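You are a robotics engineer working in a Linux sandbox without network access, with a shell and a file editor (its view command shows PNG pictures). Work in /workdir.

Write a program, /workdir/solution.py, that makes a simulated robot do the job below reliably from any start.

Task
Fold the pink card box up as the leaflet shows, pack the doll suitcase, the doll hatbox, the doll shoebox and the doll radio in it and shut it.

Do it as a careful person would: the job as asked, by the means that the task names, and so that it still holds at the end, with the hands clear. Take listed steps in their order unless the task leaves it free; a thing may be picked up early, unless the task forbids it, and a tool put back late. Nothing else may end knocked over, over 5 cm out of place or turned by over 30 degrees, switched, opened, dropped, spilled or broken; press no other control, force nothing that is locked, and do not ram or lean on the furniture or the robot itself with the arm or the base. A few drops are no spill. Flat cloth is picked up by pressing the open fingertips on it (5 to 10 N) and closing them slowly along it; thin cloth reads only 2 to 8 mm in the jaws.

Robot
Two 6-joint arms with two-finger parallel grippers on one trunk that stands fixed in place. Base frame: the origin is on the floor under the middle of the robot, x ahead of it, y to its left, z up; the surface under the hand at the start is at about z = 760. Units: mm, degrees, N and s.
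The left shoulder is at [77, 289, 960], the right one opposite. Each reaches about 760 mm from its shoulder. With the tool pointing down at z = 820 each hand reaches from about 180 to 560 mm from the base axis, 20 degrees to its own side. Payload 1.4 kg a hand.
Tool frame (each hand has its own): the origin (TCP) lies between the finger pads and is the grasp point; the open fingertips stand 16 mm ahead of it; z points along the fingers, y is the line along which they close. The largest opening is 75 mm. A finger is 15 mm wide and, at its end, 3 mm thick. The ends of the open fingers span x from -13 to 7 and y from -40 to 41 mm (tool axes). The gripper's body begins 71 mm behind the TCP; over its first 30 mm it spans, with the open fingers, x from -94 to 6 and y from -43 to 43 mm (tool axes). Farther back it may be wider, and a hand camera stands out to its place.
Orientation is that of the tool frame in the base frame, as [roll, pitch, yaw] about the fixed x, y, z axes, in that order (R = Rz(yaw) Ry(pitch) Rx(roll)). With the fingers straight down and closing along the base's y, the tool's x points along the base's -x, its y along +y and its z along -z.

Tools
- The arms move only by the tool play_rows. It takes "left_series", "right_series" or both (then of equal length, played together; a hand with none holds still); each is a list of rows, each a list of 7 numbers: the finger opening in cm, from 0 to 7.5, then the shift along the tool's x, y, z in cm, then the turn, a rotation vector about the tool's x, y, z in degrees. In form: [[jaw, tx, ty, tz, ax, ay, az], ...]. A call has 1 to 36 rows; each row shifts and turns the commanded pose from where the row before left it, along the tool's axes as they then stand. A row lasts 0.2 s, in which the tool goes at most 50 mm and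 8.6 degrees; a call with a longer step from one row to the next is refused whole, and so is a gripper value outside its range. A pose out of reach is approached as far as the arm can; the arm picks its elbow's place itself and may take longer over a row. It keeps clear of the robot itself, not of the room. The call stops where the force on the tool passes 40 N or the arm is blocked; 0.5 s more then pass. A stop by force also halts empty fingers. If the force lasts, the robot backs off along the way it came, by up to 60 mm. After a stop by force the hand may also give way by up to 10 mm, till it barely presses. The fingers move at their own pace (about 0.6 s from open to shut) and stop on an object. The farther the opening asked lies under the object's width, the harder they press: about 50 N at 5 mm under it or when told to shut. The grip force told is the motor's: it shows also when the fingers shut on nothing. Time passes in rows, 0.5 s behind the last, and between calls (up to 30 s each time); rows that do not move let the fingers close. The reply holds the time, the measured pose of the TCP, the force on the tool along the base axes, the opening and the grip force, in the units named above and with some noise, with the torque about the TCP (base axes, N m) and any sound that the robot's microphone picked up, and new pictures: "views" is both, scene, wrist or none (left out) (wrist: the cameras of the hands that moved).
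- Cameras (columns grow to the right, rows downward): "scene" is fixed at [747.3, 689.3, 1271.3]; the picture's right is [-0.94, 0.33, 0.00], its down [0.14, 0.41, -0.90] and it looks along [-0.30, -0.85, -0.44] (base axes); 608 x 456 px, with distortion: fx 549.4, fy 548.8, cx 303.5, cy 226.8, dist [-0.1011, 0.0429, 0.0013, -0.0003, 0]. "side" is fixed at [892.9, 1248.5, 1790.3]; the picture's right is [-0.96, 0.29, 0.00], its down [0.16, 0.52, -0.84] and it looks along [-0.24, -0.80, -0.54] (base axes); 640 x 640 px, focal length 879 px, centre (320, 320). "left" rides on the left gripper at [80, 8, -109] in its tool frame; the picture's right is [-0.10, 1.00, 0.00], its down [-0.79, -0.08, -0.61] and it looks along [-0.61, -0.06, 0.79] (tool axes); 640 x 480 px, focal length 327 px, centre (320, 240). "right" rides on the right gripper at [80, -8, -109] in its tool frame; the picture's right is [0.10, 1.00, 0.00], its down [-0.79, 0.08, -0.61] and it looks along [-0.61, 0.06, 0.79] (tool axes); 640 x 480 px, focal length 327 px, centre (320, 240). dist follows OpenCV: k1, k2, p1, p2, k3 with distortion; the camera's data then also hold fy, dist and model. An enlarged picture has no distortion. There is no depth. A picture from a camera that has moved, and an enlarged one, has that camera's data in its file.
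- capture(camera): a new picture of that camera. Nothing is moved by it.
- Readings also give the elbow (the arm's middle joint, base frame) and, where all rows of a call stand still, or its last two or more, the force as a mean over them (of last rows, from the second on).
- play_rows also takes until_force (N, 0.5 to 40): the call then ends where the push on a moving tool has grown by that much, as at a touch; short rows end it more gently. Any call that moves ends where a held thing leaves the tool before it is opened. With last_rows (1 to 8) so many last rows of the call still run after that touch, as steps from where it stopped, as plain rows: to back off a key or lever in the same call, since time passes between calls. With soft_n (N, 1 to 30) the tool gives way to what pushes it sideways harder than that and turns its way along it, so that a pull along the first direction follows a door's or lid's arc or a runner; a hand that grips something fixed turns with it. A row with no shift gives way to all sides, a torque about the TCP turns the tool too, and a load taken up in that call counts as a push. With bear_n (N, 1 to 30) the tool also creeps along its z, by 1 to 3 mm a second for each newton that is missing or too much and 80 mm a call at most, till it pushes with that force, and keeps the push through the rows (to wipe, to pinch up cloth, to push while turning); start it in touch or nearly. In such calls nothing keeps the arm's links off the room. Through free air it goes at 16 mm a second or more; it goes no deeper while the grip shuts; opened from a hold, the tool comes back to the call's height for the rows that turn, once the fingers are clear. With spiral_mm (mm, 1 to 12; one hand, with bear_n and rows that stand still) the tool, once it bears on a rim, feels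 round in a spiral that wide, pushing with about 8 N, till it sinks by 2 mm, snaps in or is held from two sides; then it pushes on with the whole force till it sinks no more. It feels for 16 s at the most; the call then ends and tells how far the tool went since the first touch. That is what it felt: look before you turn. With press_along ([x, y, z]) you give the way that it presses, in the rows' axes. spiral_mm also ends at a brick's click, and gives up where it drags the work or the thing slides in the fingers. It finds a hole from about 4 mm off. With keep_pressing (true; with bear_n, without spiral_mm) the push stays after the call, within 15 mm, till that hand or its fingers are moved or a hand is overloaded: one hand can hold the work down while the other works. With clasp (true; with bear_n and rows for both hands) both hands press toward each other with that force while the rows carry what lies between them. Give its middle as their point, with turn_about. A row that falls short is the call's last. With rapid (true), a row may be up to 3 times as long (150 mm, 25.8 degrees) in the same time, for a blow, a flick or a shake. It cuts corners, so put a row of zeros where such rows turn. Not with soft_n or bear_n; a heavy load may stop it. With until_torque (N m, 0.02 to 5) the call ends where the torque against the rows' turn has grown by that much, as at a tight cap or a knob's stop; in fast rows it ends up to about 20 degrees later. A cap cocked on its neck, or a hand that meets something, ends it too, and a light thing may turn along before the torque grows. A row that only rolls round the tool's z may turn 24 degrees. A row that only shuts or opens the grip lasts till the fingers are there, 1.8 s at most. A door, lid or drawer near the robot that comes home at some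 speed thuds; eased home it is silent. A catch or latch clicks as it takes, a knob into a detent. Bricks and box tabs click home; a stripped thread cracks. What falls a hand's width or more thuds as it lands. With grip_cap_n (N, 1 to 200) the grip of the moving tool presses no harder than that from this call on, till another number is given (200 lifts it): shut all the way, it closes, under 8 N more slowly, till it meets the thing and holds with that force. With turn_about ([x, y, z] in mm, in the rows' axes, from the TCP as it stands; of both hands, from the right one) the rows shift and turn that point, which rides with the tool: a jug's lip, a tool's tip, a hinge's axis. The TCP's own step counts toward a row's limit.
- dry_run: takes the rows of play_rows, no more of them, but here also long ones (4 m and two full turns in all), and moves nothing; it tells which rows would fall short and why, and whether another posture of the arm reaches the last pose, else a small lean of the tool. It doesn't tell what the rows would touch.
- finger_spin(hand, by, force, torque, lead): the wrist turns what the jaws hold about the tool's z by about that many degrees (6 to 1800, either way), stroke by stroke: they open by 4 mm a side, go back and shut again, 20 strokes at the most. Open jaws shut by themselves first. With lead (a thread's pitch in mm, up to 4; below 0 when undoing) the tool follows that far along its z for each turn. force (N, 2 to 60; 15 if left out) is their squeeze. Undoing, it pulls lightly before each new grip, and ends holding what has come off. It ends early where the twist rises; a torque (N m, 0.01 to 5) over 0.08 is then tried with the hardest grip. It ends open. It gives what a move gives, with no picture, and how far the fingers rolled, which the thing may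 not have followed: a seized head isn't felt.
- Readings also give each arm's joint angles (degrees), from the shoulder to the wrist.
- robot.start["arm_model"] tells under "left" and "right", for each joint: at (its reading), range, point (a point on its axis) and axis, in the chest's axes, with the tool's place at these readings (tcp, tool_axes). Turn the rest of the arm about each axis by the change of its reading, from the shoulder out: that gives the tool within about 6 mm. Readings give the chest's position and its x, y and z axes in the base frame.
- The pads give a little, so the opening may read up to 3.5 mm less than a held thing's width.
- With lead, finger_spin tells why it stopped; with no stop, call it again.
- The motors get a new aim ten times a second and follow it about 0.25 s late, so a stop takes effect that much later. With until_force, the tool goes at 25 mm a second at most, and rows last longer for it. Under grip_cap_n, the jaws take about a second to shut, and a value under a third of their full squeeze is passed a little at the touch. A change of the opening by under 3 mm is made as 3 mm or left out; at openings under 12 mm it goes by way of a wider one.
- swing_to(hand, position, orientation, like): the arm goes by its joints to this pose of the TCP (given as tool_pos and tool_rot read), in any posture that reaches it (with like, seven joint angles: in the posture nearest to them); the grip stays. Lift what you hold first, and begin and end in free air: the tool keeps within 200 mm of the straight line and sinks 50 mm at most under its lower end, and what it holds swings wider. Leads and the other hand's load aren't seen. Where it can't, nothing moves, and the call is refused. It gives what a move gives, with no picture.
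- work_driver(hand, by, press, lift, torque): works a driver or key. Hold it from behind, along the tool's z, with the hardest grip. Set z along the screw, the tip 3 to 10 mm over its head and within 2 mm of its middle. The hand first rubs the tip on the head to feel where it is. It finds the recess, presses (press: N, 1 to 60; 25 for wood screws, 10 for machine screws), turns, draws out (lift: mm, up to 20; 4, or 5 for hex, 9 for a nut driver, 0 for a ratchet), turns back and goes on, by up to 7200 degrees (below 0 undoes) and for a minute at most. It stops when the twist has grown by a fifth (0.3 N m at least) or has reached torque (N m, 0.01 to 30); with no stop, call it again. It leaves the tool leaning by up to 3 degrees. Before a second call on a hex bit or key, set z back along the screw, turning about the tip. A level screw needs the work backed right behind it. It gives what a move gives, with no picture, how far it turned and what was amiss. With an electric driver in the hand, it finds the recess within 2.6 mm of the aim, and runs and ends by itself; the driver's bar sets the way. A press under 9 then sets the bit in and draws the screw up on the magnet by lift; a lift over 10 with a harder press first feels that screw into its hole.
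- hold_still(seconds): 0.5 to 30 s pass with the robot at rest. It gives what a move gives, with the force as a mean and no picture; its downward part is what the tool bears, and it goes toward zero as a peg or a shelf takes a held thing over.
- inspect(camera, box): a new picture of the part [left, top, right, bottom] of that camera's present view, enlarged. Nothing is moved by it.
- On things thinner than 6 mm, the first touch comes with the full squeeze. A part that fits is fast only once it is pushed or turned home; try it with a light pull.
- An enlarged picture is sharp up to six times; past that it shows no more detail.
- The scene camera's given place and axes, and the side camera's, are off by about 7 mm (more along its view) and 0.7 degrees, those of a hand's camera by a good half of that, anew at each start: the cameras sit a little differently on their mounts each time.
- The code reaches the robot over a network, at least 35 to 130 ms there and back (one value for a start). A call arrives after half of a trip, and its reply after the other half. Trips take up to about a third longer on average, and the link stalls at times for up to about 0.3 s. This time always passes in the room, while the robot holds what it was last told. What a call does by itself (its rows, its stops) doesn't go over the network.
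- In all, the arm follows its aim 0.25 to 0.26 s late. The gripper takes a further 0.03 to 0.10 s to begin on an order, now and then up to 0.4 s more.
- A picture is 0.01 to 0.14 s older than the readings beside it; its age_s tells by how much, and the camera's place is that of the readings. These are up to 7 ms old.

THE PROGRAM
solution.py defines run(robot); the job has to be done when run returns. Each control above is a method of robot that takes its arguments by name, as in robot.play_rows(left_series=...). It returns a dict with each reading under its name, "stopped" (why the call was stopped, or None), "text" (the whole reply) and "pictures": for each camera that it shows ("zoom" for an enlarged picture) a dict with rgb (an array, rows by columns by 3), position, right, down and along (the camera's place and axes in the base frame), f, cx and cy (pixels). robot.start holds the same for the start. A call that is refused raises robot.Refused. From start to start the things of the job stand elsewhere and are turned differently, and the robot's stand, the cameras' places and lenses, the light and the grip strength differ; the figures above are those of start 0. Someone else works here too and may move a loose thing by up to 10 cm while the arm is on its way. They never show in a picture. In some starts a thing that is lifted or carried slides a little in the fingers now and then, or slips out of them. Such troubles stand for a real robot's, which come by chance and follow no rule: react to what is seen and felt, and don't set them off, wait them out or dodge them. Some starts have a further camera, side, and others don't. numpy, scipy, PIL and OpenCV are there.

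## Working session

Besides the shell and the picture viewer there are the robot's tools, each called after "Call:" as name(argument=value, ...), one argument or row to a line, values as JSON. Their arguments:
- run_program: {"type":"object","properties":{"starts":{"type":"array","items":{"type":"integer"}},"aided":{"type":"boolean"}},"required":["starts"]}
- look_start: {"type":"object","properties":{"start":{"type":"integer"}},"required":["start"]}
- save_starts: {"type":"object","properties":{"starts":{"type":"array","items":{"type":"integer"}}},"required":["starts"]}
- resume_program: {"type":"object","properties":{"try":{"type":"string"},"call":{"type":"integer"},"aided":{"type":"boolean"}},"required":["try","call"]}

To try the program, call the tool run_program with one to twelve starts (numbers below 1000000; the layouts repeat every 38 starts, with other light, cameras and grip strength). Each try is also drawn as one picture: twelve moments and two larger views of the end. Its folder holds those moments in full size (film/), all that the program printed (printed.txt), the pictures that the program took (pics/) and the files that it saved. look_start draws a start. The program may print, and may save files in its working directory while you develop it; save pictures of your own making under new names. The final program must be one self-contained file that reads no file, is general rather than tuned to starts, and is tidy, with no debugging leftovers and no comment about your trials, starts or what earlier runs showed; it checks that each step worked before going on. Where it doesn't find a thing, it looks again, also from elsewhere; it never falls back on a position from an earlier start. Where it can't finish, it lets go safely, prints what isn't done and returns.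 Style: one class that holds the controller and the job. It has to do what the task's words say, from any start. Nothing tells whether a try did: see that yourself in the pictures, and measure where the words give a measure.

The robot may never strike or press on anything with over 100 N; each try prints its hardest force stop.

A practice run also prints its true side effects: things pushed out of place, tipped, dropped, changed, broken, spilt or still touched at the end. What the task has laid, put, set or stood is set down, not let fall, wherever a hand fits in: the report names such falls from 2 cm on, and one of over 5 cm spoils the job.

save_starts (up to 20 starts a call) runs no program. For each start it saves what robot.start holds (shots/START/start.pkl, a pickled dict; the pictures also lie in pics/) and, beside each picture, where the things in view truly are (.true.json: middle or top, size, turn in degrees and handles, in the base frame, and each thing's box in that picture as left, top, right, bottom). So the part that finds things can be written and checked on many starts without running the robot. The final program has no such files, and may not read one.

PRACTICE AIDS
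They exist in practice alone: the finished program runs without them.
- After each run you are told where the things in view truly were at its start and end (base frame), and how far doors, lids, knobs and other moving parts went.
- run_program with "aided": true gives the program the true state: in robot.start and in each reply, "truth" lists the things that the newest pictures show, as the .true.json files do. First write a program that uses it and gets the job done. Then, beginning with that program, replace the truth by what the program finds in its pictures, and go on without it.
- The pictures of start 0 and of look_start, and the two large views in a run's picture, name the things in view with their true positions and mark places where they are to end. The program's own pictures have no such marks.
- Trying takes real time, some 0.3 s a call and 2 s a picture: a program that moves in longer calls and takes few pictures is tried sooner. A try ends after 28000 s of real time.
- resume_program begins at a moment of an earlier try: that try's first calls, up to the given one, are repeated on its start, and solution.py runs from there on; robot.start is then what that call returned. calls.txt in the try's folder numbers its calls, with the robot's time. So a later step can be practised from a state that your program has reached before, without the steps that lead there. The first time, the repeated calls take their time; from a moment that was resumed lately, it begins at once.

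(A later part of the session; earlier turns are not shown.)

```bash
cd /workdir/src; sed -n 1,410p b_core.py
```

```text
# The estimate: the box's x, y and yaw; its creases; for each arm the joint offsets, the camera's mount and the
# foot's place; each fixed camera's error; and the play of the joints in the newest picture.
BOX, CREASES = np.arange(3), np.arange(3, 18)
ARM = {'left': np.arange(18, 35), 'right': np.arange(35, 52)}
FIXED = {'scene': np.arange(52, 58), 'side': np.arange(58, 64)}
PLAY = np.arange(64, 70)
PARK = np.array([-10, -22, 92, 75, 90, 0.])
PLAY_SPREAD = np.array([.12, .06, .06, .1, .1, .1])


class GivenUp(Exception):
    """The job can't be finished."""


class Trouble(Exception):
    """A step can't be done."""


class OutOfReach(Trouble):
    """A step can't be done where the box stands."""


class Stopped(Trouble):
    """A move was stopped on its way."""


class Moved(Trouble):
    """A thing isn't where a step was planned for."""


class BoxJob:
    def __init__(self, robot):
        self.robot, self.reply = robot, robot.start
        self.random = np.random.default_rng(0)
        self.x = np.zeros(70)
        spread = np.r_[15, 15, 2, [.2] * 15, ([2] * 6 + [4, 4, 9] + [.5] * 3 + [5, 5, 3, .2, .2]) * 2,
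                       [7, 7, 12, .7, .7, .7] * 2, PLAY_SPREAD]
        self.P = np.diag(spread ** 2)
        self.aim = {hand: forward(hand, self.reading(hand)) for hand in SIDE}
        self.goal = {hand: self.reading(hand) for hand in SIDE}
        self.jaw = {hand: 75.0 for hand in SIDE}
        self.drag = {hand: np.array([.25, .55, .5, .38, .38, .35]) for hand in SIDE}
        self.force = {hand: np.zeros(3) for hand in SIDE}
        self.failed = {hand: [] for hand in SIDE}
        self.field, self.table, self.hold = distance_field(np.where(AFAR > 310, 300, 0)), None, None
        self.items, self.white, self.fixed, self.fallen, self.clicks = {}, {}, {}, set(), 0

    # ------------------------------------------------------------ where things are

    def reading(self, hand):
        return np.array(self.reply[hand + '_joint angles'], float)[[0, 1, 3, 4, 5, 6]]

    def opening(self, hand):
        return float(self.reply[hand + '_grip_width'])

    def angle(self, name):
        return self.x[CREASES[NUMBER[name]]]

    def angles(self, **changes):
        angles = self.x[CREASES]
        for name, angle in changes.items():
            angles[NUMBER[name]] = angle
        return angles

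    def shape(self, anchor='base', **changes):
        """The panels' frames after these changes of the creases, if one panel stays where it is."""
        (turns, shifts), (old_turns, old_shifts) = panel_frames(self.angles(**changes)), panel_frames(self.angles())
        k = NUMBER[anchor]
        back = old_turns[k] @ turns[k].T
        return back @ turns, (shifts - shifts[k]) @ back.T + old_shifts[k]

    def supposing(self, pose=None, **creases):
        """A stand-in for planning, in which the box has another pose or shape."""
        job = copy(self)
        job.x, job.P, job.items, job.hold = self.x.copy(), self.P.copy(), dict(self.items), None
        job.x[CREASES] = self.angles(**creases)
        job.shift_box(self.x[BOX] if pose is None else pose)
        return job

    def box_frame(self, x=None):
        x = self.x if x is None else x
        return about(Z, x[2]), np.array([x[0], x[1], TABLE])

    def arm_frame(self, hand, x=None):
        """Turn and shift from the frame in which an arm's joints are reckoned to the box frame."""
        x = self.x if x is None else x
        axes, origin = self.box_frame(x)
        error = x[ARM[hand]]
        tilt = turn([*error[15:], 0])
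        return axes.T @ tilt, axes.T @ (arm_foot(hand) - tilt @ arm_foot(hand) + error[12:15] - origin)

    def tool(self, hand, q=None, x=None):
        """The tool's true place and axes in the box frame, at these joint readings."""
        x = self.x if x is None else x
        axes, shift = self.arm_frame(hand, x)
        place, tool = forward(hand, (self.reading(hand) if q is None else q) + x[ARM[hand][:6]])
        return place @ axes.T + shift, axes @ tool

    def point(self, hand, tip):
        """Where a point of the tool is, in the box frame."""
        place, axes = self.tool(hand)
        return place + axes @ tip

    def joints(self, hand, place, tool):
        """The joint readings that put the tool at poses of the box frame, and the room left in reach."""
        axes, shift = self.arm_frame(hand)
        q, room = inverse(hand, (place - shift) @ axes, axes.T @ tool)
        q = q - self.x[ARM[hand][:6]]
        return q, np.minimum(room, joint_room(q))

    def mount(self, hand, x):
        axes, place = MOUNT[hand]
        return axes @ turn(x[ARM[hand][9:12]]), place + axes @ x[ARM[hand][6:9]]

    def camera(self, picture, x):
        """A picture's camera in the box frame."""
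        name = picture['name']
        if name in SIDE:
            place, tool = self.tool(name, picture['joints'][name] + x[PLAY], x)
            axes, offset = self.mount(name, x)
            return tool @ axes, place + tool @ offset
        (axes, place), (box, origin) = picture['told'], self.box_frame(x)
        return box.T @ axes @ turn(x[FIXED[name][3:]]), box.T @ (place + axes @ x[FIXED[name][:3]] - origin)

    def arm_balls(self, hand, q, opening):
        """Centres (box frame) and radii of the balls that outline an arm."""
        axes, shift = self.arm_frame(hand)
        place, tool, points, directions = chain(hand, q + self.x[ARM[hand][:6]])
        balls, (links, radii) = hand_balls(round(opening)), link_balls(points, directions, SIDE[hand])
        centres = np.concatenate([place[..., None, :] + balls[:, :3] @ np.swapaxes(tool, -1, -2), links], -2)
        return centres @ axes.T + shift, np.r_[balls[:, 3], radii]

    # ------------------------------------------------------------ seeing

    def shoot(self, name, box=None):
        if box is None:
            return self.develop(name, self.robot.capture(camera=name)['pictures'][name])
        return self.develop(name, self.robot.inspect(camera=name, box=[int(v) for v in box])['pictures']['zoom'])

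    def develop(self, name, picture):
        image = cv2.GaussianBlur(picture['rgb'].astype(np.float32), (0, 0), .6)
        if name not in self.white:
            self.white[name] = white_of(image)
        return dict(picture, name=name, image=np.float32(image / self.white[name]), told=told_camera(picture),
                    joints={hand: self.reading(hand) for hand in SIDE},
                    openings={hand: self.opening(hand) for hand in SIDE})

    def arm_mask(self, picture, x):
        """The pixels that the arms may cover."""
        axes, eye = self.camera(picture, x)
        mask = np.zeros(picture['rgb'].shape[:2], np.uint8)
        for hand in SIDE:
            q, opening = picture['joints'][hand], picture['openings'][hand]
            place, tool = self.tool(hand, q, x)
            own = hand == picture['name']
            for side in (1, -1):
                seen = (finger_points(side, opening) @ tool.T + place - eye) @ axes
                for piece in np.concatenate([seen[:-1], seen[1:]], 1):
                    if piece[:, 2].min() > 10:
                        cv2.fillConvexPoly(mask, cv2.convexHull(np.int32(project(picture, piece))), 1)
            centres, radii = self.arm_balls(hand, q, opening)
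            for centre, radius in zip((centres - eye) @ axes, radii):
                if radius > 0 and centre[2] > 2 * radius and not (own and radius > 15):
                    cv2.circle(mask, np.int32(project(picture, centre)).tolist(),
                               int(1.3 * radius * picture['f'] / centre[2]), 1, -1)
        return cv2.dilate(mask, np.ones((9, 9), np.uint8))

    def view(self, picture):
        """A picture with its camera in the base frame, the pixels that the arms leave free and those of the card."""
        (axes, eye), (box, origin) = self.camera(picture, self.x), self.box_frame()
        view = SimpleNamespace(picture=picture, image=picture['image'], axes=box @ axes, eye=origin + box @ eye,
                               free=self.arm_mask(picture, self.x) == 0)
        return varied(view, card=grown(silhouette(view, card_points(self.shape()) @ box.T + origin, CARD[:, 0]), 3))

    def card_cover(self, views, pose, angles):
        return cover(views, in_room(np.array([pose]), card_points(panel_frames(angles)))[0], CARD[:, 0])

    def find_box(self, pictures):
        """Finds the box anywhere on the table. Gives its likeliest pose, the likeliest that is turned the other
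        way round, and the area of card that bears them out."""
        views = [self.view(picture) for picture in pictures]
        masks = [card_colour(view.image) for view in views]
        votes = ndimage.gaussian_filter(matches(views, masks) ** 2, 12)
        spot, angles = GROUND[np.unravel_index(votes.argmax(), votes.shape)], self.angles()
        views = [weighed(view, 2 * mask - 1, spot, 4) for view, mask in zip(views, masks)]
        starts = [np.r_[(spot - about(Z, yaw) @ card_points(self.shape()).mean(0))[:2], yaw] for yaw in range(0, 360, 30)]
        fits = [climb(lambda pose: self.card_cover(views, pose, angles), start, [24, 24, 12], 1) for start in starts]
        fits = sorted((climb(lambda pose: self.card_cover(views, pose, angles), pose, [6, 6, 3], 2) for _, pose in fits),
                      key=lambda fit: -fit[0])
        area, best = fits[0]
        return [best] + [pose for _, pose in fits if cos(pose[2] - best[2]) < 0][:1], area

    def settle(self, poses, pictures):
        """Studies pictures with the box near each of some poses in turn, and keeps the estimate that fits them best."""
        trials = []
        for job in map(self.supposing, poses):
            job.forget(BOX, [15, 15, 2])
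            order = sorted(pictures, key=lambda picture: (picture['name'] in FIXED, job.card_shown(picture)), reverse=True)
            trials.append((sum(max(job.study(picture, tries=6), 0) for picture in order), job))
        self.trace('settle', [(round(a), j.x[BOX]) for a, j in trials])
        job = max(trials, key=lambda trial: trial[0])[1]
        self.x, self.P, self.items = job.x, job.P, job.items

    def find_items(self, names, pictures):
        """Finds items by their colours and sizes, and tells whether all are there. Things that lie together are preferred."""
        views, scores = [self.view(picture) for picture in pictures], {}
        for name in names:
            votes = matches(views, [grown(tinted(view.image, ITEMS[name][1], view.card), 3, -3) > 0 for view in views])
            scores[name] = ndimage.gaussian_filter(votes, 2) - 2 * ndimage.gaussian_filter(votes, 9)
        company = sum(grown(score.clip(0), 28) for score in scores.values())
        company *= self.table is None or self.field[..., 5] > 0
        spots = {name: GROUND[np.unravel_index((score * company).argmax(), score.shape)] for name, score in scores.items()}
        return all([self.fit_item(name, views, np.r_[spot[:2], 0, 4]) for name, spot in spots.items()])

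    def screened(self, view, place):
        """The pixels of a view that show panels nearer than a place of the base frame."""
        (turns, shifts), (axes, origin) = self.shape(), self.box_frame()
        sides = ((((np.array([view.eye, place]) - origin) @ axes)[:, None] - shifts) * turns[:, :, 2]).sum(-1)
        nearer = (sides.prod(0) < 0)[CARD[:, 0].astype(int)]
        return silhouette(view, in_room(self.x[None, BOX], card_points((turns, shifts))[nearer])[0], CARD[nearer, 0])

    def fit_item(self, name, views, pose, reach=45):
        """Fits an item to its colour and to the edges of its top near a pose, and tells whether it is there."""
        middle, shown = np.r_[pose[:2], TABLE + pose[3] + 9], []
        around = middle + reach * np.array([[cos(a), sin(a), z] for a in range(0, 360, 30) for z in (-.3, .3)])
        for view in views:
            coloured = grown(tinted(view.image, ITEMS[name][1], view.card) & silhouette(view, around, 0 * around[:, 0]), -1, 1) > 0
            blobs = cv2.findContours(np.uint8(grown(coloured, 6)), cv2.RETR_EXTERNAL, cv2.CHAIN_APPROX_SIMPLE)[0]
            if blobs:
                coloured &= cv2.fillPoly(0 * np.uint8(coloured), [max(blobs, key=cv2.contourArea)], 1) > 0
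                filled = cv2.fillConvexPoly(0 * np.uint8(coloured), cv2.convexHull(np.int32(np.argwhere(coloured)[:, ::-1])), 1)
                view = varied(view, free=view.free & ~self.screened(view, middle))
                light = np.log(view.image + 25)
                edges = np.minimum(np.linalg.norm(grown(light, 1) - grown(light, -1), axis=2), .2) * view.free
                edges = cv2.GaussianBlur(edges, (0, 0), view.picture['f'] / np.linalg.norm(view.eye - middle))
                shown.append(varied(weighed(view, 1.4 * filled - .4, middle, 1), edges=edges))
        if max((view.weights.clip(0).sum() for view in shown), default=0) < 400:
            return False

        def score(place):
            points = item_points(name, np.r_[place, pose[3]])
            return cover(shown, points, 0 * points[:, 0]) + \
                sum(5000 * sample(view.edges, project(view.picture, (points[None, 1::2] - view.eye) @ view.axes)).mean() for view in shown)

        start = max((np.r_[pose[:2] + step, 0] for step in product(np.arange(25 - reach, reach - 24, 10), repeat=2)), key=score)
        _, place = max((climb(score, start + yaw * Z, [8, 8, 16], 3) for yaw in pose[2] + np.arange(-45, 91, 45)), key=lambda fit: fit[0])
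        self.items[name] = np.r_[place[:2], pose[2] + (name != 'hatbox') * ((place[2] - pose[2] + 90) % 180 - 90), pose[3]]
        return True

    def map_room(self, pictures):
        """Finds the bare table top around the flat blank, and how high the things on it may reach."""
        views, blank = [self.view(picture) for picture in pictures], in_room(self.x[None, BOX], card_points(self.shape()))[0]
        layers, marks = [], []
        for view in views:
            light = np.log(cv2.GaussianBlur(view.image, (0, 0), .8) + 25)
            card = grown(view.card * card_colour(view.image), 4)
            busy = (np.linalg.norm(grown(light, 1) - grown(light, -1), axis=2) > .13) | (np.ptp(light, axis=2) > .22)
            layers.append(np.dstack([view.free, view.free * grown(busy & view.free & (card == 0), 9, -9, 2)]))
            grey = light.mean(2)
            wires = grown(grey - cv2.medianBlur(cv2.medianBlur(grey, 5), 5), 2)
            mark = lookup(view, np.dstack([view.free, grown(grey, 2) - grown(grey, -2), wires]), GROUND + 2 * Z)
            mark = np.ma.array(mark, mask=np.repeat(mark[..., :1] < .99, 3, 2))
            marks.append(mark - np.percentile(mark.compressed().reshape(-1, 3), 30, axis=0))
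        heights, solid = 0, True
        for z in range(0, 280, 10):
            count = cv2.GaussianBlur(sum(lookup(view, layer, GROUND + z * Z) for view, layer in zip(views, layers)), (0, 0), 1)
            solid = solid & (count[..., 1] > .7 * count[..., 0] - .3)
            heights = np.where(solid, 1.1 * z + 22, heights)
        card = np.zeros(heights.shape)
        card[cells(blank[:, :2])] = 1
        card = grown(card, 4, -4)
        heights = grown(heights * (card == 0), 4, -4) * grown(heights > 0, 4, -6, 2) * (card == 0)
        items = np.min([np.linalg.norm(GROUND[..., :2] - pose[:2], axis=-1) for pose in self.items.values()], 0)
        self.field = distance_field(np.min([heights, 12 + 4 * np.maximum(items - 80, 0), np.where(AFAR > 310, 330, 70)], 0))
        _, edges, wires = np.moveaxis(np.ma.median(np.ma.array(marks), 0).filled(1), -1, 0)
        marked = (grown(ndimage.gaussian_filter(edges, .7) > .02, -1, 1) > 0) | (edges > .07) | (ndimage.gaussian_filter(wires, .7) > .005)
        patches = ndimage.label(grown(~marked & (grown(card, 3) == 0), -2, 2))[0]
        beside = in_room(self.x[None, BOX], np.array([(x, y, 0) for x in (-180, 180) for y in range(-40, 260, 10)], float))[0]
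        bare = np.isin(patches, patches[cells(beside[:, :2])]) & (patches > 0)
        self.table = inside((bare | (grown(card, 5) > 0)) & (heights == 0))

    def edge_marks(self, picture, x, reach, mask):
        """Finds the card's cut edges near where the estimate x puts them."""
        axes, eye = self.camera(picture, x)
        frames = panel_frames(x[CREASES])
        k = EDGES[:, 0].astype(int)
        turns, shifts = frames[0][k], frames[1][k]
        normal = turns[:, :, 2]
        facing = (normal * unit(eye - apply(turns, np.c_[EDGES[:, 1:3], 0 * k + 1.5]) - shifts)).sum(1)
        flat = np.c_[EDGES[:, 1:3], np.where(facing > 0, 3., 0.)]
        points, outward = apply(turns, flat) + shifts, apply(turns[:, :, :2], EDGES[:, 3:5])

        def pixel(p):
            return project(picture, (p - eye) @ axes)

        at = pixel(points)
        along = unit(pixel(points + np.cross(normal, outward)) - at)
        across = np.c_[along[:, 1], -along[:, 0]]
        across *= np.sign((across * (pixel(points + outward) - at)).sum(1))[:, None]
        cut = ((pixel(points - 3 * normal * np.sign(facing)[:, None]) - at) * across).sum(1)
        use = (abs(facing) > .2) & ((points - eye) @ axes[:, 2] > 30) & (at > 3).all(1) & \
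              (at < np.array(mask.shape[::-1]) - 4).all(1)
        use &= ~card_between(frames, eye, points - 2 * outward, k) & ~card_between(frames, eye, points, k)
        use &= (cut > 1.5) | (k == 0) | ~card_between(frames, eye, points + 2.5 * outward, k, 9)
        use[use] = mask[at[use, 1].astype(int), at[use, 0].astype(int)] == 0
        if not use.any():
            return None
        k, flat, at, along, across = k[use], flat[use], at[use], along[use], across[use]
        steps = np.arange(-reach - 4, reach + 4.01, .5)
        grid = at[:, None] + steps[:, None] * across[:, None]
        colour = sum(sample(picture['image'], grid + j * along[:, None]) for j in (-1, 0, 1)) / 3
        pink = colour[..., 0] - colour[..., 1]
        fall, inside = pink[:, 6:-10] - pink[:, 10:-6], pink[:, 2:-14]
        good = (inside > .14 * colour[:, 2:-14, 0]) & (inside > 14) & \
               (np.minimum(pink[:, 11:-5], pink[:, 13:-3]) < .72 * inside) & (sample(mask, grid)[:, 12:-4] == 0)
        score = np.where(good, fall / np.maximum(inside, 1), 0)
        peak = (score >= np.roll(score, 1, 1)) & (score > np.roll(score, -1, 1)) & (score > .16)
        peak[:, [0, -1]] = False
        weight = np.where(peak, np.minimum(score, .4) * np.exp(-.5 * (steps[8:-8] / (.8 * reach)) ** 2), 0)
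        found, best = weight.max(1) > 0, np.clip(weight.argmax(1), 1, fall.shape[1] - 2)
        a, b, c = (fall[np.arange(len(k)), best + j] for j in (-1, 0, 1))
        offset = steps[8:-8][best] + .5 * np.clip(.5 * (a - c) / np.minimum(a - 2 * b + c, -1e-6), -1, 1)
        return dict(panel=k[found], flat=flat[found], across=across[found], sought=k,
                    pixel=(at + offset[:, None] * across)[found])

    def edge_misses(self, picture, x, marks):
        """How far the estimate x misses the marks, in pixels, and how that changes with x."""
        axes, eye = self.camera(picture, x)
        turns, shifts = panel_frames(x[CREASES])
        k = marks['panel']
        points = apply(turns[k], marks['flat']) + shifts[k]

        def miss(p):
            return ((project(picture, (p - eye) @ axes) - marks['pixel']) * marks['across']).sum(1)

        misses = miss(points)
        slope = np.stack([miss(points + .01 * e) - misses for e in (X, Y, Z)], 1) / .01
        by_camera = -np.c_[slope, np.radians(np.cross(points - eye, slope))]
        name = picture['name']
        free = np.r_[BOX, ARM[name], PLAY] if name in SIDE else np.r_[BOX, FIXED[name]]
        J = np.zeros((len(k), len(x)))
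        for i in free:
            moved_axes, moved_eye = self.camera(picture, x + .01 * (np.arange(len(x)) == i))
            change = moved_axes @ axes.T
            J[:, i] = by_camera @ np.r_[moved_eye - eye, np.degrees(change[[2, 0, 1], [1, 2, 0]])] / .01
        for j, (_, point, axis, *_) in enumerate(PANELS.values()):
            swing = np.cross(turns[j] @ axis, points - turns[j] @ point - shifts[j])
            J[:, CREASES[j]] = np.radians((slope * swing).sum(1)) * CARRIED[k, j]
        return misses, J

    def fit(self, picture, x, reaches, mask):
        """Fits the estimate to a picture, beginning at x. Gives a score, the estimate, its information and the marks."""
        known = np.linalg.inv(self.P)
        for reach in reaches:
            marks = self.edge_marks(picture, x, reach, mask)
            if marks is None or len(marks['panel']) < 8:
                return -np.inf, x, known, None
            misses, J = self.edge_misses(picture, x, marks)
            for scale in np.maximum(.6, reach / np.array([3, 5, 7, 9])):
                weight = .25 / (1 + (misses / scale) ** 2) ** 2 / scale ** 2
                information = known + J.T * weight @ J
                step = -np.linalg.solve(information, J.T @ (weight * misses) + known @ (x - self.x))
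                x, misses = x + step, misses + J @ step
        marks['misses'] = misses
        return np.exp(-misses ** 2).sum() - (x - self.x) @ known @ (x - self.x), x, information, marks

    def study(self, picture, tries=1):
        """Takes a picture's edges into the estimate, and tells how well they fit."""
        self.forget(PLAY, PLAY_SPREAD)
        self.x[PLAY] = 0
        mask = self.arm_mask(picture, self.x)
        starts = [self.x] + list(self.random.multivariate_normal(self.x, self.P * .6, tries - 1))
        reaches = (20, 12, 6, 3, 3) if tries > 1 else (10, 6, 3, 3)
        score, x, information, marks = max((self.fit(picture, x, reaches, mask) for x in starts), key=lambda fit: fit[0])
        if marks is not None:
            self.x, self.P = x, np.linalg.inv(information)
        return score

    def study_fingers(self, hand, pictures):
        """The open fingertips, which stay dark in all of a hand's own pictures, tell where its camera sits."""
        pictures = [picture for picture in pictures if picture['name'] == hand]
        bright = np.sort([picture['rgb'].max(2) for picture in pictures], 0)[-2]
        for side in (1, -1):
            def pixel(x):
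                axes, place = self.mount(hand, x)
                return project(pictures[0], ([7, side * (pictures[0]['openings'][hand] / 2 + 1.3), 13.2] - place) @ axes)

            tip = fingertip(bright, pixel(0 * self.x) + [0, 4])
            if tip is not None:
                self.measure(lambda x: pixel(x) - tip, ARM[hand][6:12], .5)

    def measure(self, miss, free, spread):
        """Takes a measurement into the estimate, unless it is too unlikely."""
        misses = np.atleast_1d(miss(self.x))
        J = np.zeros((len(misses), len(self.x)))
        for i in free:
            J[:, i] = (miss(self.x + .01 * (np.arange(len(self.x)) == i)) - misses) / .01
        expected = J @ self.P @ J.T + spread ** 2 * np.eye(len(misses))
        if misses @ np.linalg.solve(expected, misses) > 12 + 2 * len(misses):
            return False
        gain = self.P @ J.T @ np.linalg.inv(expected)
        self.x, self.P = self.x - gain @ misses, self.P - gain @ expected @ gain.T
        return True

    def forget(self, which, spread):
        self.P[which], self.P[:, which] = 0, 0
        self.P[which, which] = np.square(spread)
```

```bash
cd /workdir/src; sed -n 410,720p b_core.py; sed -n 398,521p a_geom.py
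```

```text
    def doubt(self, which, spread):
        self.P[which, which] += np.square(spread)

    # ------------------------------------------------------------ keeping clear

    def card_gaps(self, centres, radii, frames, skip):
        """The least distance of balls from the table and from each panel."""
        gaps = {'table': (centres[..., 2] - radii).min(-1)}
        columns, radii = np.moveaxis(centres, -1, 0).astype(np.float32, 'C'), np.float32(radii)
        for k, name in enumerate(NAMES):
            if name not in skip:
                corners = PANELS[name][3] @ frames[0][k][:, :2].T + frames[1][k]
                middle, half = np.float32([(corners.max(0) + corners.min(0)) / 2, np.ptp(corners, axis=0) / 2 + 3])
                beyond = reduce(np.maximum, [abs(columns[i] - middle[i]) - half[i] for i in range(3)]) - radii
                near = beyond < 20
                beyond[near] = panel_gap(frames, name, centres[near]) - np.broadcast_to(radii, near.shape)[near]
                gaps[name] = beyond.min(-1)
        return gaps

    def item_gap(self, name, points):
        """About how far points of the base frame are from an item."""
        pose, size = self.items[name], np.array(ITEMS[name][0])
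        x, y, z = np.moveaxis(abs((points - [*pose[:2], TABLE + pose[3] + size[2] / 2]) @ about(Z, pose[2])), -1, 0)
        beside = np.hypot(x, y) - size[0] / 2 if name == 'hatbox' else np.maximum(x - size[0] / 2, y - size[1] / 2)
        return np.maximum(beside, z - size[2] / 2)

    def room_gaps(self, points):
        """Distance of points of the base frame from the things around and the items that are still to be packed."""
        loose = [self.item_gap(name, points).clip(0) for name in self.items if not self.packed(name)]
        return reduce(np.minimum, loose, self.field[cells(points)])

    def gaps(self, hand, q, opening, frames=None, skip=(), other=None):
        """The arm's least distance from the table, the card, the things around and the other arm."""
        centres, radii = self.arm_balls(hand, q, opening)
        fingers, radii = radii == 0, radii + LOOSE
        gaps = self.card_gaps(centres, radii, frames or panel_frames(self.angles()), skip)
        axes, origin = self.box_frame()
        world = centres @ axes.T + origin
        around = self.field[cells(world)] - radii
        gaps['room'] = around[..., ~fingers if 'low things' in skip else slice(None)].min(-1)
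        low = world[..., 2] - radii < TABLE + 60
        for name in self.items.keys() - set(skip):
            gaps[name] = np.full(low.shape, 35.)
            gaps[name][low] = self.item_gap(name, world[low]) - np.broadcast_to(radii, low.shape)[low]
            gaps[name] = gaps[name].min(-1)
        if 'arm' not in skip:
            other = (self.reading(OTHER[hand]), self.jaw[OTHER[hand]]) if other is None else other
            gaps['arm'] = self.apart(hand, q, opening, *other)
        return gaps

    def apart(self, hand, q, opening, other_q, other_opening):
        """The least distance between the arms."""
        (mine, radii), (theirs, _) = self.arm_balls(hand, q, opening), self.arm_balls(OTHER[hand], other_q, other_opening)
        big = (radii > 0) | (np.arange(len(radii)) % 9 == 0)
        mine, theirs, radii = np.float32(mine[..., big, :]), np.float32(theirs[..., big, :]), np.float32(radii + LOOSE)[big]
        squares = (mine ** 2).sum(-1)[..., None] + (theirs ** 2).sum(-1)[..., None, :] - 2 * mine @ np.swapaxes(theirs, -1, -2)
        return (np.sqrt(np.maximum(squares, 0)) - radii[:, None] - radii).min((-1, -2))

    def beam_gap(self, hand, q):
        """The arm's least distance from the robot's beam."""
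        centres, radii = self.arm_balls(hand, q, 0)
        centres = in_room(self.x[None, BOX], centres)[0]
        return (np.linalg.norm(centres - np.clip(centres, *BEAM), axis=-1) - radii).min(-1)

    def clearance(self, hand, q, opening, **options):
        return np.min(list(self.gaps(hand, q, opening, **options).values()), 0)

    def way_between(self, hand, start, end, opening, margin, other, tries):
        """Joint readings of a free way from start to end, through as few stops as can be found."""
        def free(a, b):
            q = np.linspace(a, b, int(abs(b - a).max() / 2.5) + 2)
            ease = np.minimum(abs(q - start).max(1) / 2 + ends[0], abs(q - end).max(1) / 2 + ends[1])
            return (self.clearance(hand, q, opening, other=other) >= np.minimum(margin, ease)).all()

        ends = self.clearance(hand, np.array([start, end]), opening, other=other) - 1
        if self.apart(hand, end, opening, *other) < 3:
            return None
        if free(start, end):
            return [end]
        trees = [[[start]], [[end]]]
        for count in range(tries):
            tree, facing = trees[count % 2], trees[1 - count % 2]
            branch = tree[self.random.integers(len(tree))]
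            stop = branch[-1] + self.random.random() * .5 * (facing[0][0] - branch[-1]) + \
                self.random.random() * (self.random.normal(size=6) * [10, 8, 12, 20, 20, 30] - [0, 15, 0, 0, 0, 0])
            stop = np.clip(stop, LIMITS[:, 0] + 6, LIMITS[:, 1] - 6)
            if inverse(hand, *forward(hand, stop))[1] < 3 or abs(inverse(hand, *forward(hand, stop))[0] - stop).max() > .1 \
                    or not free(branch[-1], stop):
                continue
            tree.append(branch + [stop])
            for rest in sorted(facing, key=lambda b: len(b) * 30 + abs(b[-1] - stop).max())[:3]:
                if free(stop, rest[-1]):
                    way = tree[-1] + rest[::-1]
                    return (way[::-1] if count % 2 else way)[1:]
        return None

    # ------------------------------------------------------------ moving

    def rows(self, hand, goals, jaws, extra):
        """Rows that lead the joints through these readings, with an allowance for their friction, and each row's goal."""
        rows, numbers, last, (old_place, old_axes) = [], [], self.goal[hand], self.aim[hand]
        for i, (goal, jaw) in enumerate(zip(goals, jaws)):
            order = goal + self.drag[hand] * np.clip((goal - last) / .06, -1, 1) + extra[i]
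            place, axes = forward(hand, np.clip(order, *(LIMITS + [1, -1]).T))
            swing = turn_of(old_axes.T @ axes)
            count = int(max(np.linalg.norm(place - old_place) / 48, np.linalg.norm(swing) / 8.4)) + 1
            for j in range(count):
                shift = (old_axes @ turn(swing * j / count)).T @ (place - old_place) / count
                rows.append([float(v) for v in (np.clip(jaw, 0, 75) / 10, *shift / 10, *swing / count)])
            numbers += [i] * count
            last, old_place, old_axes = goal, place, axes
        return rows, numbers

    def play(self, hand, goals, jaws, extra=0., resumes=3):
        """Moves a hand as far as its rows are in reach. It goes on if card merely slips out between open fingers."""
        jaws, extra = np.broadcast_to(jaws, len(goals)), np.broadcast_to(extra, (len(goals), 6))
        rows, numbers = self.rows(hand, goals, jaws, extra)
        for first in range(0, len(rows), 36):
            part = rows[first:first + 36]
            short = re.search(r'fall short: rows? (\d+).*', self.robot.dry_run(**{hand + '_series': part})['text'])
            part = part[:int(short[1]) - 1] if short else part
            if part and not self.send(hand, part):
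                slip = re.search(r'row (\d+).*left the tool', self.reply['stopped'])
                done = slip and numbers[first + min(int(slip[1]), len(part)) - 1]
                if not (slip and resumes and jaws[done] > 3):
                    raise Stopped(f"the {hand} arm was stopped: {self.reply['stopped']}")
                if self.hold and self.hold.hand != hand:
                    self.pin(self.hold, self.hold.press)
                return self.play(hand, goals[done:], jaws[done:], extra[done:], resumes - 1)
            if short:
                self.stay(hand)
                raise Stopped(f'the {hand} arm would {short[0]}')
        self.goal[hand] = goals[-1]

    def send(self, hand, rows, **options):
        """Plays rows and tells whether they ran to their end."""
        self.reply = self.robot.play_rows(**{hand + '_series': rows}, **options)
        self.clicks += self.reply['text'].count('click')
        for row in np.array(rows):
            place, axes = self.aim[hand]
            self.aim[hand], self.jaw[hand] = (place + 10 * axes @ row[1:4], axes @ turn(row[4:])), 10 * row[0]
        return self.heed_stop()

    def heed_stop(self):
        """After a stop, both hands rest where they have got to. Tells whether the last move ran to its end."""
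        for hand in SIDE if self.reply['stopped'] else ():
            self.stay(hand)
            self.aim[hand] = forward(hand, self.reading(hand))
        return not self.reply['stopped']

    def stay(self, hand):
        """Takes the pose that a hand has got to as its goal, with no push, and gives its place."""
        self.goal[hand], self.force[hand] = self.reading(hand), 0 * Z
        return self.tool(hand)[0]

    def clamp(self, hand, jaw, force=200):
        """Moves the fingers alone, and gives the opening that they come to."""
        for _ in range(3):
            if self.send(hand, [[float(jaw) / 10, 0, 0, 0, 0, 0, 0]] * 2, grip_cap_n=force):
                break
        return self.opening(hand)

    def travel(self, hand, way, jaw):
        """Takes a hand through free air, by way of these joint readings."""
        stops = [self.reading(hand), *way]
        goals = []
        for a, b in zip(stops[:-1], stops[1:]):
            places, axes = forward(hand, np.linspace(a, b, 9))
            length = np.linalg.norm(np.diff(places, axis=0), axis=1).max() * 8
            swing = np.linalg.norm(turn_of(np.swapaxes(axes[:-1], 1, 2) @ axes[1:]), axis=1).max() * 8
            count = int(max(length / 34, swing / 6)) + 2
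            share = np.linspace(0, 1, count + 1)[1:, None]
            goals += list(a + (b - a) * (share - .1 * sin(360 * share)))
        self.play(hand, goals, jaw)
        if shift_by(hand, goals[-1], self.reading(hand) - goals[-1]) > 9:
            self.aim_anew(hand)

    def aim_anew(self, hand):
        """Sends a hand to its goal by its pose, since rows that fall a little short leave its aim off unnoticed."""
        place, axes = forward(hand, self.goal[hand])
        self.trace('RESYNC', hand, self.reading(hand) - self.goal[hand], self.reply[OTHER[hand] + '_contact_force'])
        with suppress(self.robot.Refused):
            self.reply = self.robot.swing_to(hand=hand, position=place.tolist(), like=np.insert(self.goal[hand], 2, 0).tolist(),
                                             orientation=Rotation.from_matrix(axes).as_euler('xyz', degrees=True).tolist())
            self.aim[hand] = place, axes
            self.trace('RESYNC', self.reply['stopped'], self.reading(hand) - self.goal[hand], self.reply[OTHER[hand] + '_contact_force'])
            self.heed_stop()

    def push(self, hand, q, force, tip=(0, 0, 15)):
        """What to add to joint readings so that a point of the tool pushes with a force (box frame)."""
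        place, axes = forward(hand, q)
        lever = jacobian(hand, q, (place + axes @ np.array(tip, float))[..., None, :])
        return np.degrees(apply(lever, np.asarray(force, float) @ self.arm_frame(hand)[0]) / STIFFNESS)

    def follow(self, hand, places, axes=None, jaws=None, forces=0., tip=(0, 0, 15), step=4):
        """Leads the tool through poses of the box frame, while a point of it pushes with these forces."""
        places = np.reshape(places, (-1, 3))
        last = (*self.tool(hand, self.goal[hand]), self.jaw[hand], self.force[hand])
        keys = zip(places, np.broadcast_to(last[1] if axes is None else axes, (len(places), 3, 3)),
                   np.broadcast_to(last[2] if jaws is None else jaws, len(places)), np.broadcast_to(forces, places.shape))
        path = []
        for key in keys:
            swing = turn_of(key[1] @ last[1].T)
            length = max(np.linalg.norm(key[0] - last[0]), 1.5 * np.linalg.norm(swing), abs(key[2] - last[2]) / 2)
            for u in np.linspace(0, 1, int(max(length / step, np.linalg.norm(key[3] - last[3]) / 4)) + 2)[1:]:
                path.append([turn(u * swing) @ last[1] if i == 1 else last[i] + u * (key[i] - last[i]) for i in range(4)])
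            last = key
        places, axes, jaws, forces = map(np.array, zip(*path))
        goals = self.joints(hand, places, axes)[0]
        extra = self.push(hand, goals, forces, tip)
        self.play(hand, goals, jaws, extra * GIVE / np.maximum(shift_by(hand, goals, extra), GIVE)[:, None])
        self.force[hand] = forces[-1]

    def leans(self, most=60, count=6000):
        """Random tool axes that lean from straight down by no more than so much."""
        lean, bearing = most * np.sqrt(self.random.random(count)), self.random.uniform(0, 360, count)
        return turn(np.c_[cos(bearing), sin(bearing), 0 * lean] * lean[:, None]) @ \
            about(Z, self.random.uniform(0, 360, count)) @ DOWN

    # ------------------------------------------------------------ looking around

    def lookouts(self, hand, low, high, steep, count=60000):
        """Random joint readings with the fingers between two corners (box frame) and the camera looking down at
        least so steeply; and the camera's axes and place at each."""
        axes = self.leans(70, count)
        places = self.random.uniform(low, high, (count, 3))
        q, room = self.joints(hand, places, axes)
        eyes, axes = places + axes @ MOUNT[hand][1], axes @ MOUNT[hand][0]
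        good = (room > 7) & (axes[:, 2, 2] < -sin(steep)) & (q[:, 1] > -40)
        return q[good], axes[good], eyes[good]

    @staticmethod
    def in_sight(axes, eyes, points):
        """For each of a hand camera's poses, which points lie in the part of its picture that the hand leaves free."""
        x, y, z = np.moveaxis((points - eyes[:, None]) @ axes, -1, 0)
        return (abs(x) < .9 * z) & (y > -.68 * z) & (y < .12 * z)

    def survey(self, count):
        """Takes pictures of the table with the fixed cameras, and with each hand from high above it."""
        pictures = []
        ground = np.array([(x, y, z) for x in range(-450, 451, 50) for y in range(-300, 451, 50) for z in (0, 150)], float)
        worth = np.exp(-(ground[:, :2] ** 2).sum(1) / 450 ** 2) * (in_room(self.x[None, BOX], ground)[0, :, 0] > 150)
        for hand in ('right', 'left'):
            self.bring({OTHER[hand]: (PARK, 75)})
            q, axes, eyes = (part[:800] for part in self.lookouts(hand, (-450, -450, 335), (450, 450, 390), 45))
            sight = self.in_sight(axes, eyes, ground) * (self.clearance(hand, q, 75) > 12)[:, None]
            fresh = np.minimum(.2 + 2 * self.in_sight(axes, eyes, card_points(self.shape())).mean(1), 1)
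            for _ in range(count):
                best = (sight @ worth * fresh * np.exp(-np.linalg.norm(q - self.reading(hand), axis=1) / 250)).argmax()
                worth *= 1 - .25 * sight[best]
                fresh *= 1 - np.exp(-((eyes - eyes[best]) ** 2).sum(1) / 90 ** 2)
                self.bring({hand: (q[best], 75)})
                pictures.append(self.shoot(hand))
        self.bring({'left': (PARK, 75)})
        return [self.shoot(name) for name in self.fixed] + pictures

    def calibrate(self, hand, count=4):
        """Looks at the blank from several sides and from near by, so that the estimate learns the arm's errors."""
        q, axes, eyes = self.lookouts(hand, (-170, -140, 70), (170, 140, 150), 35)
        q = q[self.in_sight(axes, eyes, card_points(self.shape())[::5]).mean(1) > .45][:200]
        q = q[self.clearance(hand, q, 75) > 35]
        apart = np.full(len(q), 1e3) - np.linalg.norm(q - self.reading(hand), axis=1)
        for _ in range(min(count, len(q))):
            best = apart.argmax()
            apart = np.minimum(apart, np.linalg.norm((q - q[best]) * [2, 1.5, 1, 1, 1.5, .6], axis=1))
            self.bring({hand: (q[best], 75)}, margin=25)
            self.study(self.shoot(hand), tries=3)

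    def look_around(self):
        """Finds the blank, the items and what stands around them, and learns the errors of arms and cameras."""
        first = [self.develop(name, picture) for name, picture in self.reply['pictures'].items()]
        self.fixed = {picture['name']: picture for picture in first if picture['name'] in FIXED}
        self.x[BOX] = self.find_box(first)[0][0]
        for hand in SIDE:
            self.travel(hand, [np.r_[self.reading(hand)[0], PARK[1:]]], 75)
        for count in (7, 9):
            pictures = self.survey(count)
            poses, area = self.find_box(pictures)
            if area < 1e5:
                continue
            for hand in SIDE:
                self.study_fingers(hand, pictures)
            self.settle(poses, pictures)
            if self.find_items(ITEMS, pictures):
                break
        else:
            raise GivenUp("the blank or an item isn't to be seen")
        self.map_room(pictures)
        for hand in SIDE:
            self.calibrate(hand)
            self.bring({hand: (PARK, 75)})

    def card_shown(self, picture):
        marks = self.edge_marks(picture, self.x, 10, self.arm_mask(picture, self.x))
        return len(marks['sought']) if marks else 0

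    def close_up(self, name):
        """An enlarged picture of the box from a fixed camera."""
        picture = self.fixed[name]
        axes, eye = self.camera(picture, self.x)
        pixels, size = project(picture, (card_points(self.shape()) - eye) @ axes), np.array(picture['rgb'].shape[1::-1])
        half = np.minimum(max((np.ptp(pixels, axis=0) / 2 + 35) / [4, 3]) * np.array([4, 3]), size / 2)
        middle = np.clip((pixels.min(0) + pixels.max(0)) / 2, half, size - half)
        return self.shoot(name, [*middle - half, *middle + half])

    def look(self, **expected):
        """Brings the estimate up to date, after a step that should have left some creases at these angles."""
        self.x[CREASES] = self.angles(**expected)
        pictures = [self.close_up(name) for name in self.fixed] + [self.shoot(hand) for hand in SIDE]
        self.update(pictures, list(expected))
# ---------------------------------------------------------------- pictures

def project(picture, points):
    """Pixels of points given in the camera's axes."""
    x, y = (points[..., i] / np.maximum(points[..., 2], 1) for i in (0, 1))
    if picture.get('dist') is not None:
        k1, k2, p1, p2, k3 = picture['dist']
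        r2 = np.minimum(x * x + y * y, 1.5)
        gain = 1 + k1 * r2 + k2 * r2 ** 2 + k3 * r2 ** 3
        x, y = x * gain + 2 * p1 * x * y + p2 * (r2 + 2 * x * x), y * gain + p1 * (r2 + 2 * y * y) + 2 * p2 * x * y
    return np.stack([picture['f'] * x + picture['cx'], picture.get('fy', picture['f']) * y + picture['cy']], -1)


def told_camera(picture):
    u, _, v = np.linalg.svd(np.array([picture['right'], picture['down'], picture['along']], float).T)
    return u @ v, np.array(picture['position'], float)


def white_of(image):
    """The colour that grey things have in a picture."""
    light = image.max(2)
    greys = image[(np.ptp(image, axis=2) < .2 * light) & (light > 80) & (light < 250)]
    return np.median(greys / greys.mean(1, keepdims=True), 0) if len(greys) > 500 else np.ones(3, np.float32)


def card_colour(image):
    """Which pixels have the colour of the card."""
    green, blue = (image[..., i] / np.maximum(image[..., 0], 1) for i in (1, 2))
    return (green > .45) & (green < .86) & (blue - green > -.03) & (blue - green < .15) & (image[..., 0] > 22)


def tinted(image, hue, card):
    """Which pixels have about this hue. Where the card shows, a red has to be stronger than its pink."""
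    hues, strength, light = np.moveaxis(cv2.cvtColor(image, cv2.COLOR_RGB2HSV), -1, 0)
    return (abs((hues - hue + 180) % 360 - 180) < 17) & (strength > np.where(card * (hue < 20), .55, .2)) & (light > 35)


def disc(radius):
    return cv2.getStructuringElement(cv2.MORPH_ELLIPSE, (2 * radius + 1, 2 * radius + 1))


def grown(mask, *radii):
    """A mask or an image, widened by each of these radii in turn (below zero: narrowed)."""
    mask = np.float32(mask)
    for radius in radii:
        mask = (cv2.dilate if radius > 0 else cv2.erode)(mask, disc(abs(radius)))
    return mask


def lookup(view, image, points):
    """An image of a view's size, sampled where a grid of points of the base frame shows. Zero out of sight."""
    seen = (points - view.eye) @ view.axes
    pixels = np.where(seen[..., 2:] > 40, project(view.picture, seen), -9)
    return sample(cv2.copyMakeBorder(np.float32(image), 1, 1, 1, 1, cv2.BORDER_CONSTANT), pixels + 1)


def silhouette(view, points, parts, shrink=1):
    """The pixels that some convex solids cover. Parts tells the solid that each point belongs to."""
    seen = (points - view.eye) @ view.axes
    pixels = np.int32(np.clip((project(view.picture, seen) + .5) / shrink - .5, -2000, 2000) * 16)
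    mask = np.zeros(np.array(view.free.shape) // shrink, np.uint8)
    for part in np.unique(parts[seen[:, 2] > 15]):
        cv2.fillConvexPoly(mask, cv2.convexHull(pixels[(parts == part) & (seen[:, 2] > 15)]), 1, shift=4)
    return mask > 0


def weighed(view, votes, place, shrink):
    """A view in which each pixel's vote weighs as much as its area at a place."""
    size = np.array(view.free.shape[::-1]) // shrink
    weights = np.float32(votes * view.free)[:size[1] * shrink, :size[0] * shrink]
    area = (shrink * np.linalg.norm(view.eye - place) / view.picture['f']) ** 2
    return varied(view, shrink=shrink, weights=area * cv2.resize(weights, size.tolist(), interpolation=cv2.INTER_AREA))


def cover(views, points, parts):
    return sum(view.weights[silhouette(view, points, parts, view.shrink)].sum() for view in views)


def matches(views, masks):
    """For each cell of the ground, the share of the views that show it in their masks, a little above the table."""
    seen, matching = np.moveaxis(sum(lookup(view, np.dstack([view.free, view.free & mask]), GROUND + 10 * Z)
                                     for view, mask in zip(views, masks)), -1, 0)
    return matching / (seen + .5)


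def climb(score, start, steps, halvings):
    """The best score near a start, and where it is found."""
    value, place, steps = score(start), start, np.diag(steps)
    for _ in range(halvings + 1):
        old = None
        while old != value:
            old = value
            for step in (*steps, *-steps):
                value, place = max((value, place), (score(place + step), place + step), key=lambda pair: pair[0])
        steps = steps / 2
    return value, place


def sample(image, pixels):
    pixels = pixels.astype(np.float32)
    return cv2.remap(image, pixels[..., 0], pixels[..., 1], cv2.INTER_LINEAR, borderMode=cv2.BORDER_REPLICATE)


def fingertip(grey, guess, reach=30):
    """The pixel of a dark finger's apex near a guess, or None."""
    zoom, (x0, y0) = 4, (guess - reach).astype(int)
    grey = grey[y0:y0 + int(2.4 * reach), x0:x0 + 2 * reach].astype(np.float32)
    grey = cv2.GaussianBlur(cv2.resize(grey, None, fx=zoom, fy=zoom, interpolation=cv2.INTER_CUBIC), (0, 0), 2)
    level = (np.percentile(grey, 2) + np.percentile(grey, 60)) / 2
    for _ in range(2):
        dark = cv2.morphologyEx((grey < level).astype(np.uint8), cv2.MORPH_OPEN, np.ones((9, 9), np.uint8))
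        _, labels, stats, _ = cv2.connectedComponentsWithStats(dark)
        rooted = [k for k in np.unique(labels[-1]) if k]
        if not rooted:
            return None
        rows, columns = np.nonzero(labels == max(rooted, key=lambda k: stats[k, 4]))
        top = rows.min()
        if not 3 * zoom <= top < len(grey) - 6 * zoom:
            return None
        middle = columns[rows < top + 3 * zoom].mean()
        j = int(middle)
        level = (grey[top + 3 * zoom:top + 5 * zoom, j].mean()
                 + np.median(grey[max(0, top - 5 * zoom):top - 2 * zoom, max(0, j - 8):j + 8])) / 2
    return np.array([x0 + (middle + .5) / zoom - .5, y0 + top / zoom - .5])
```

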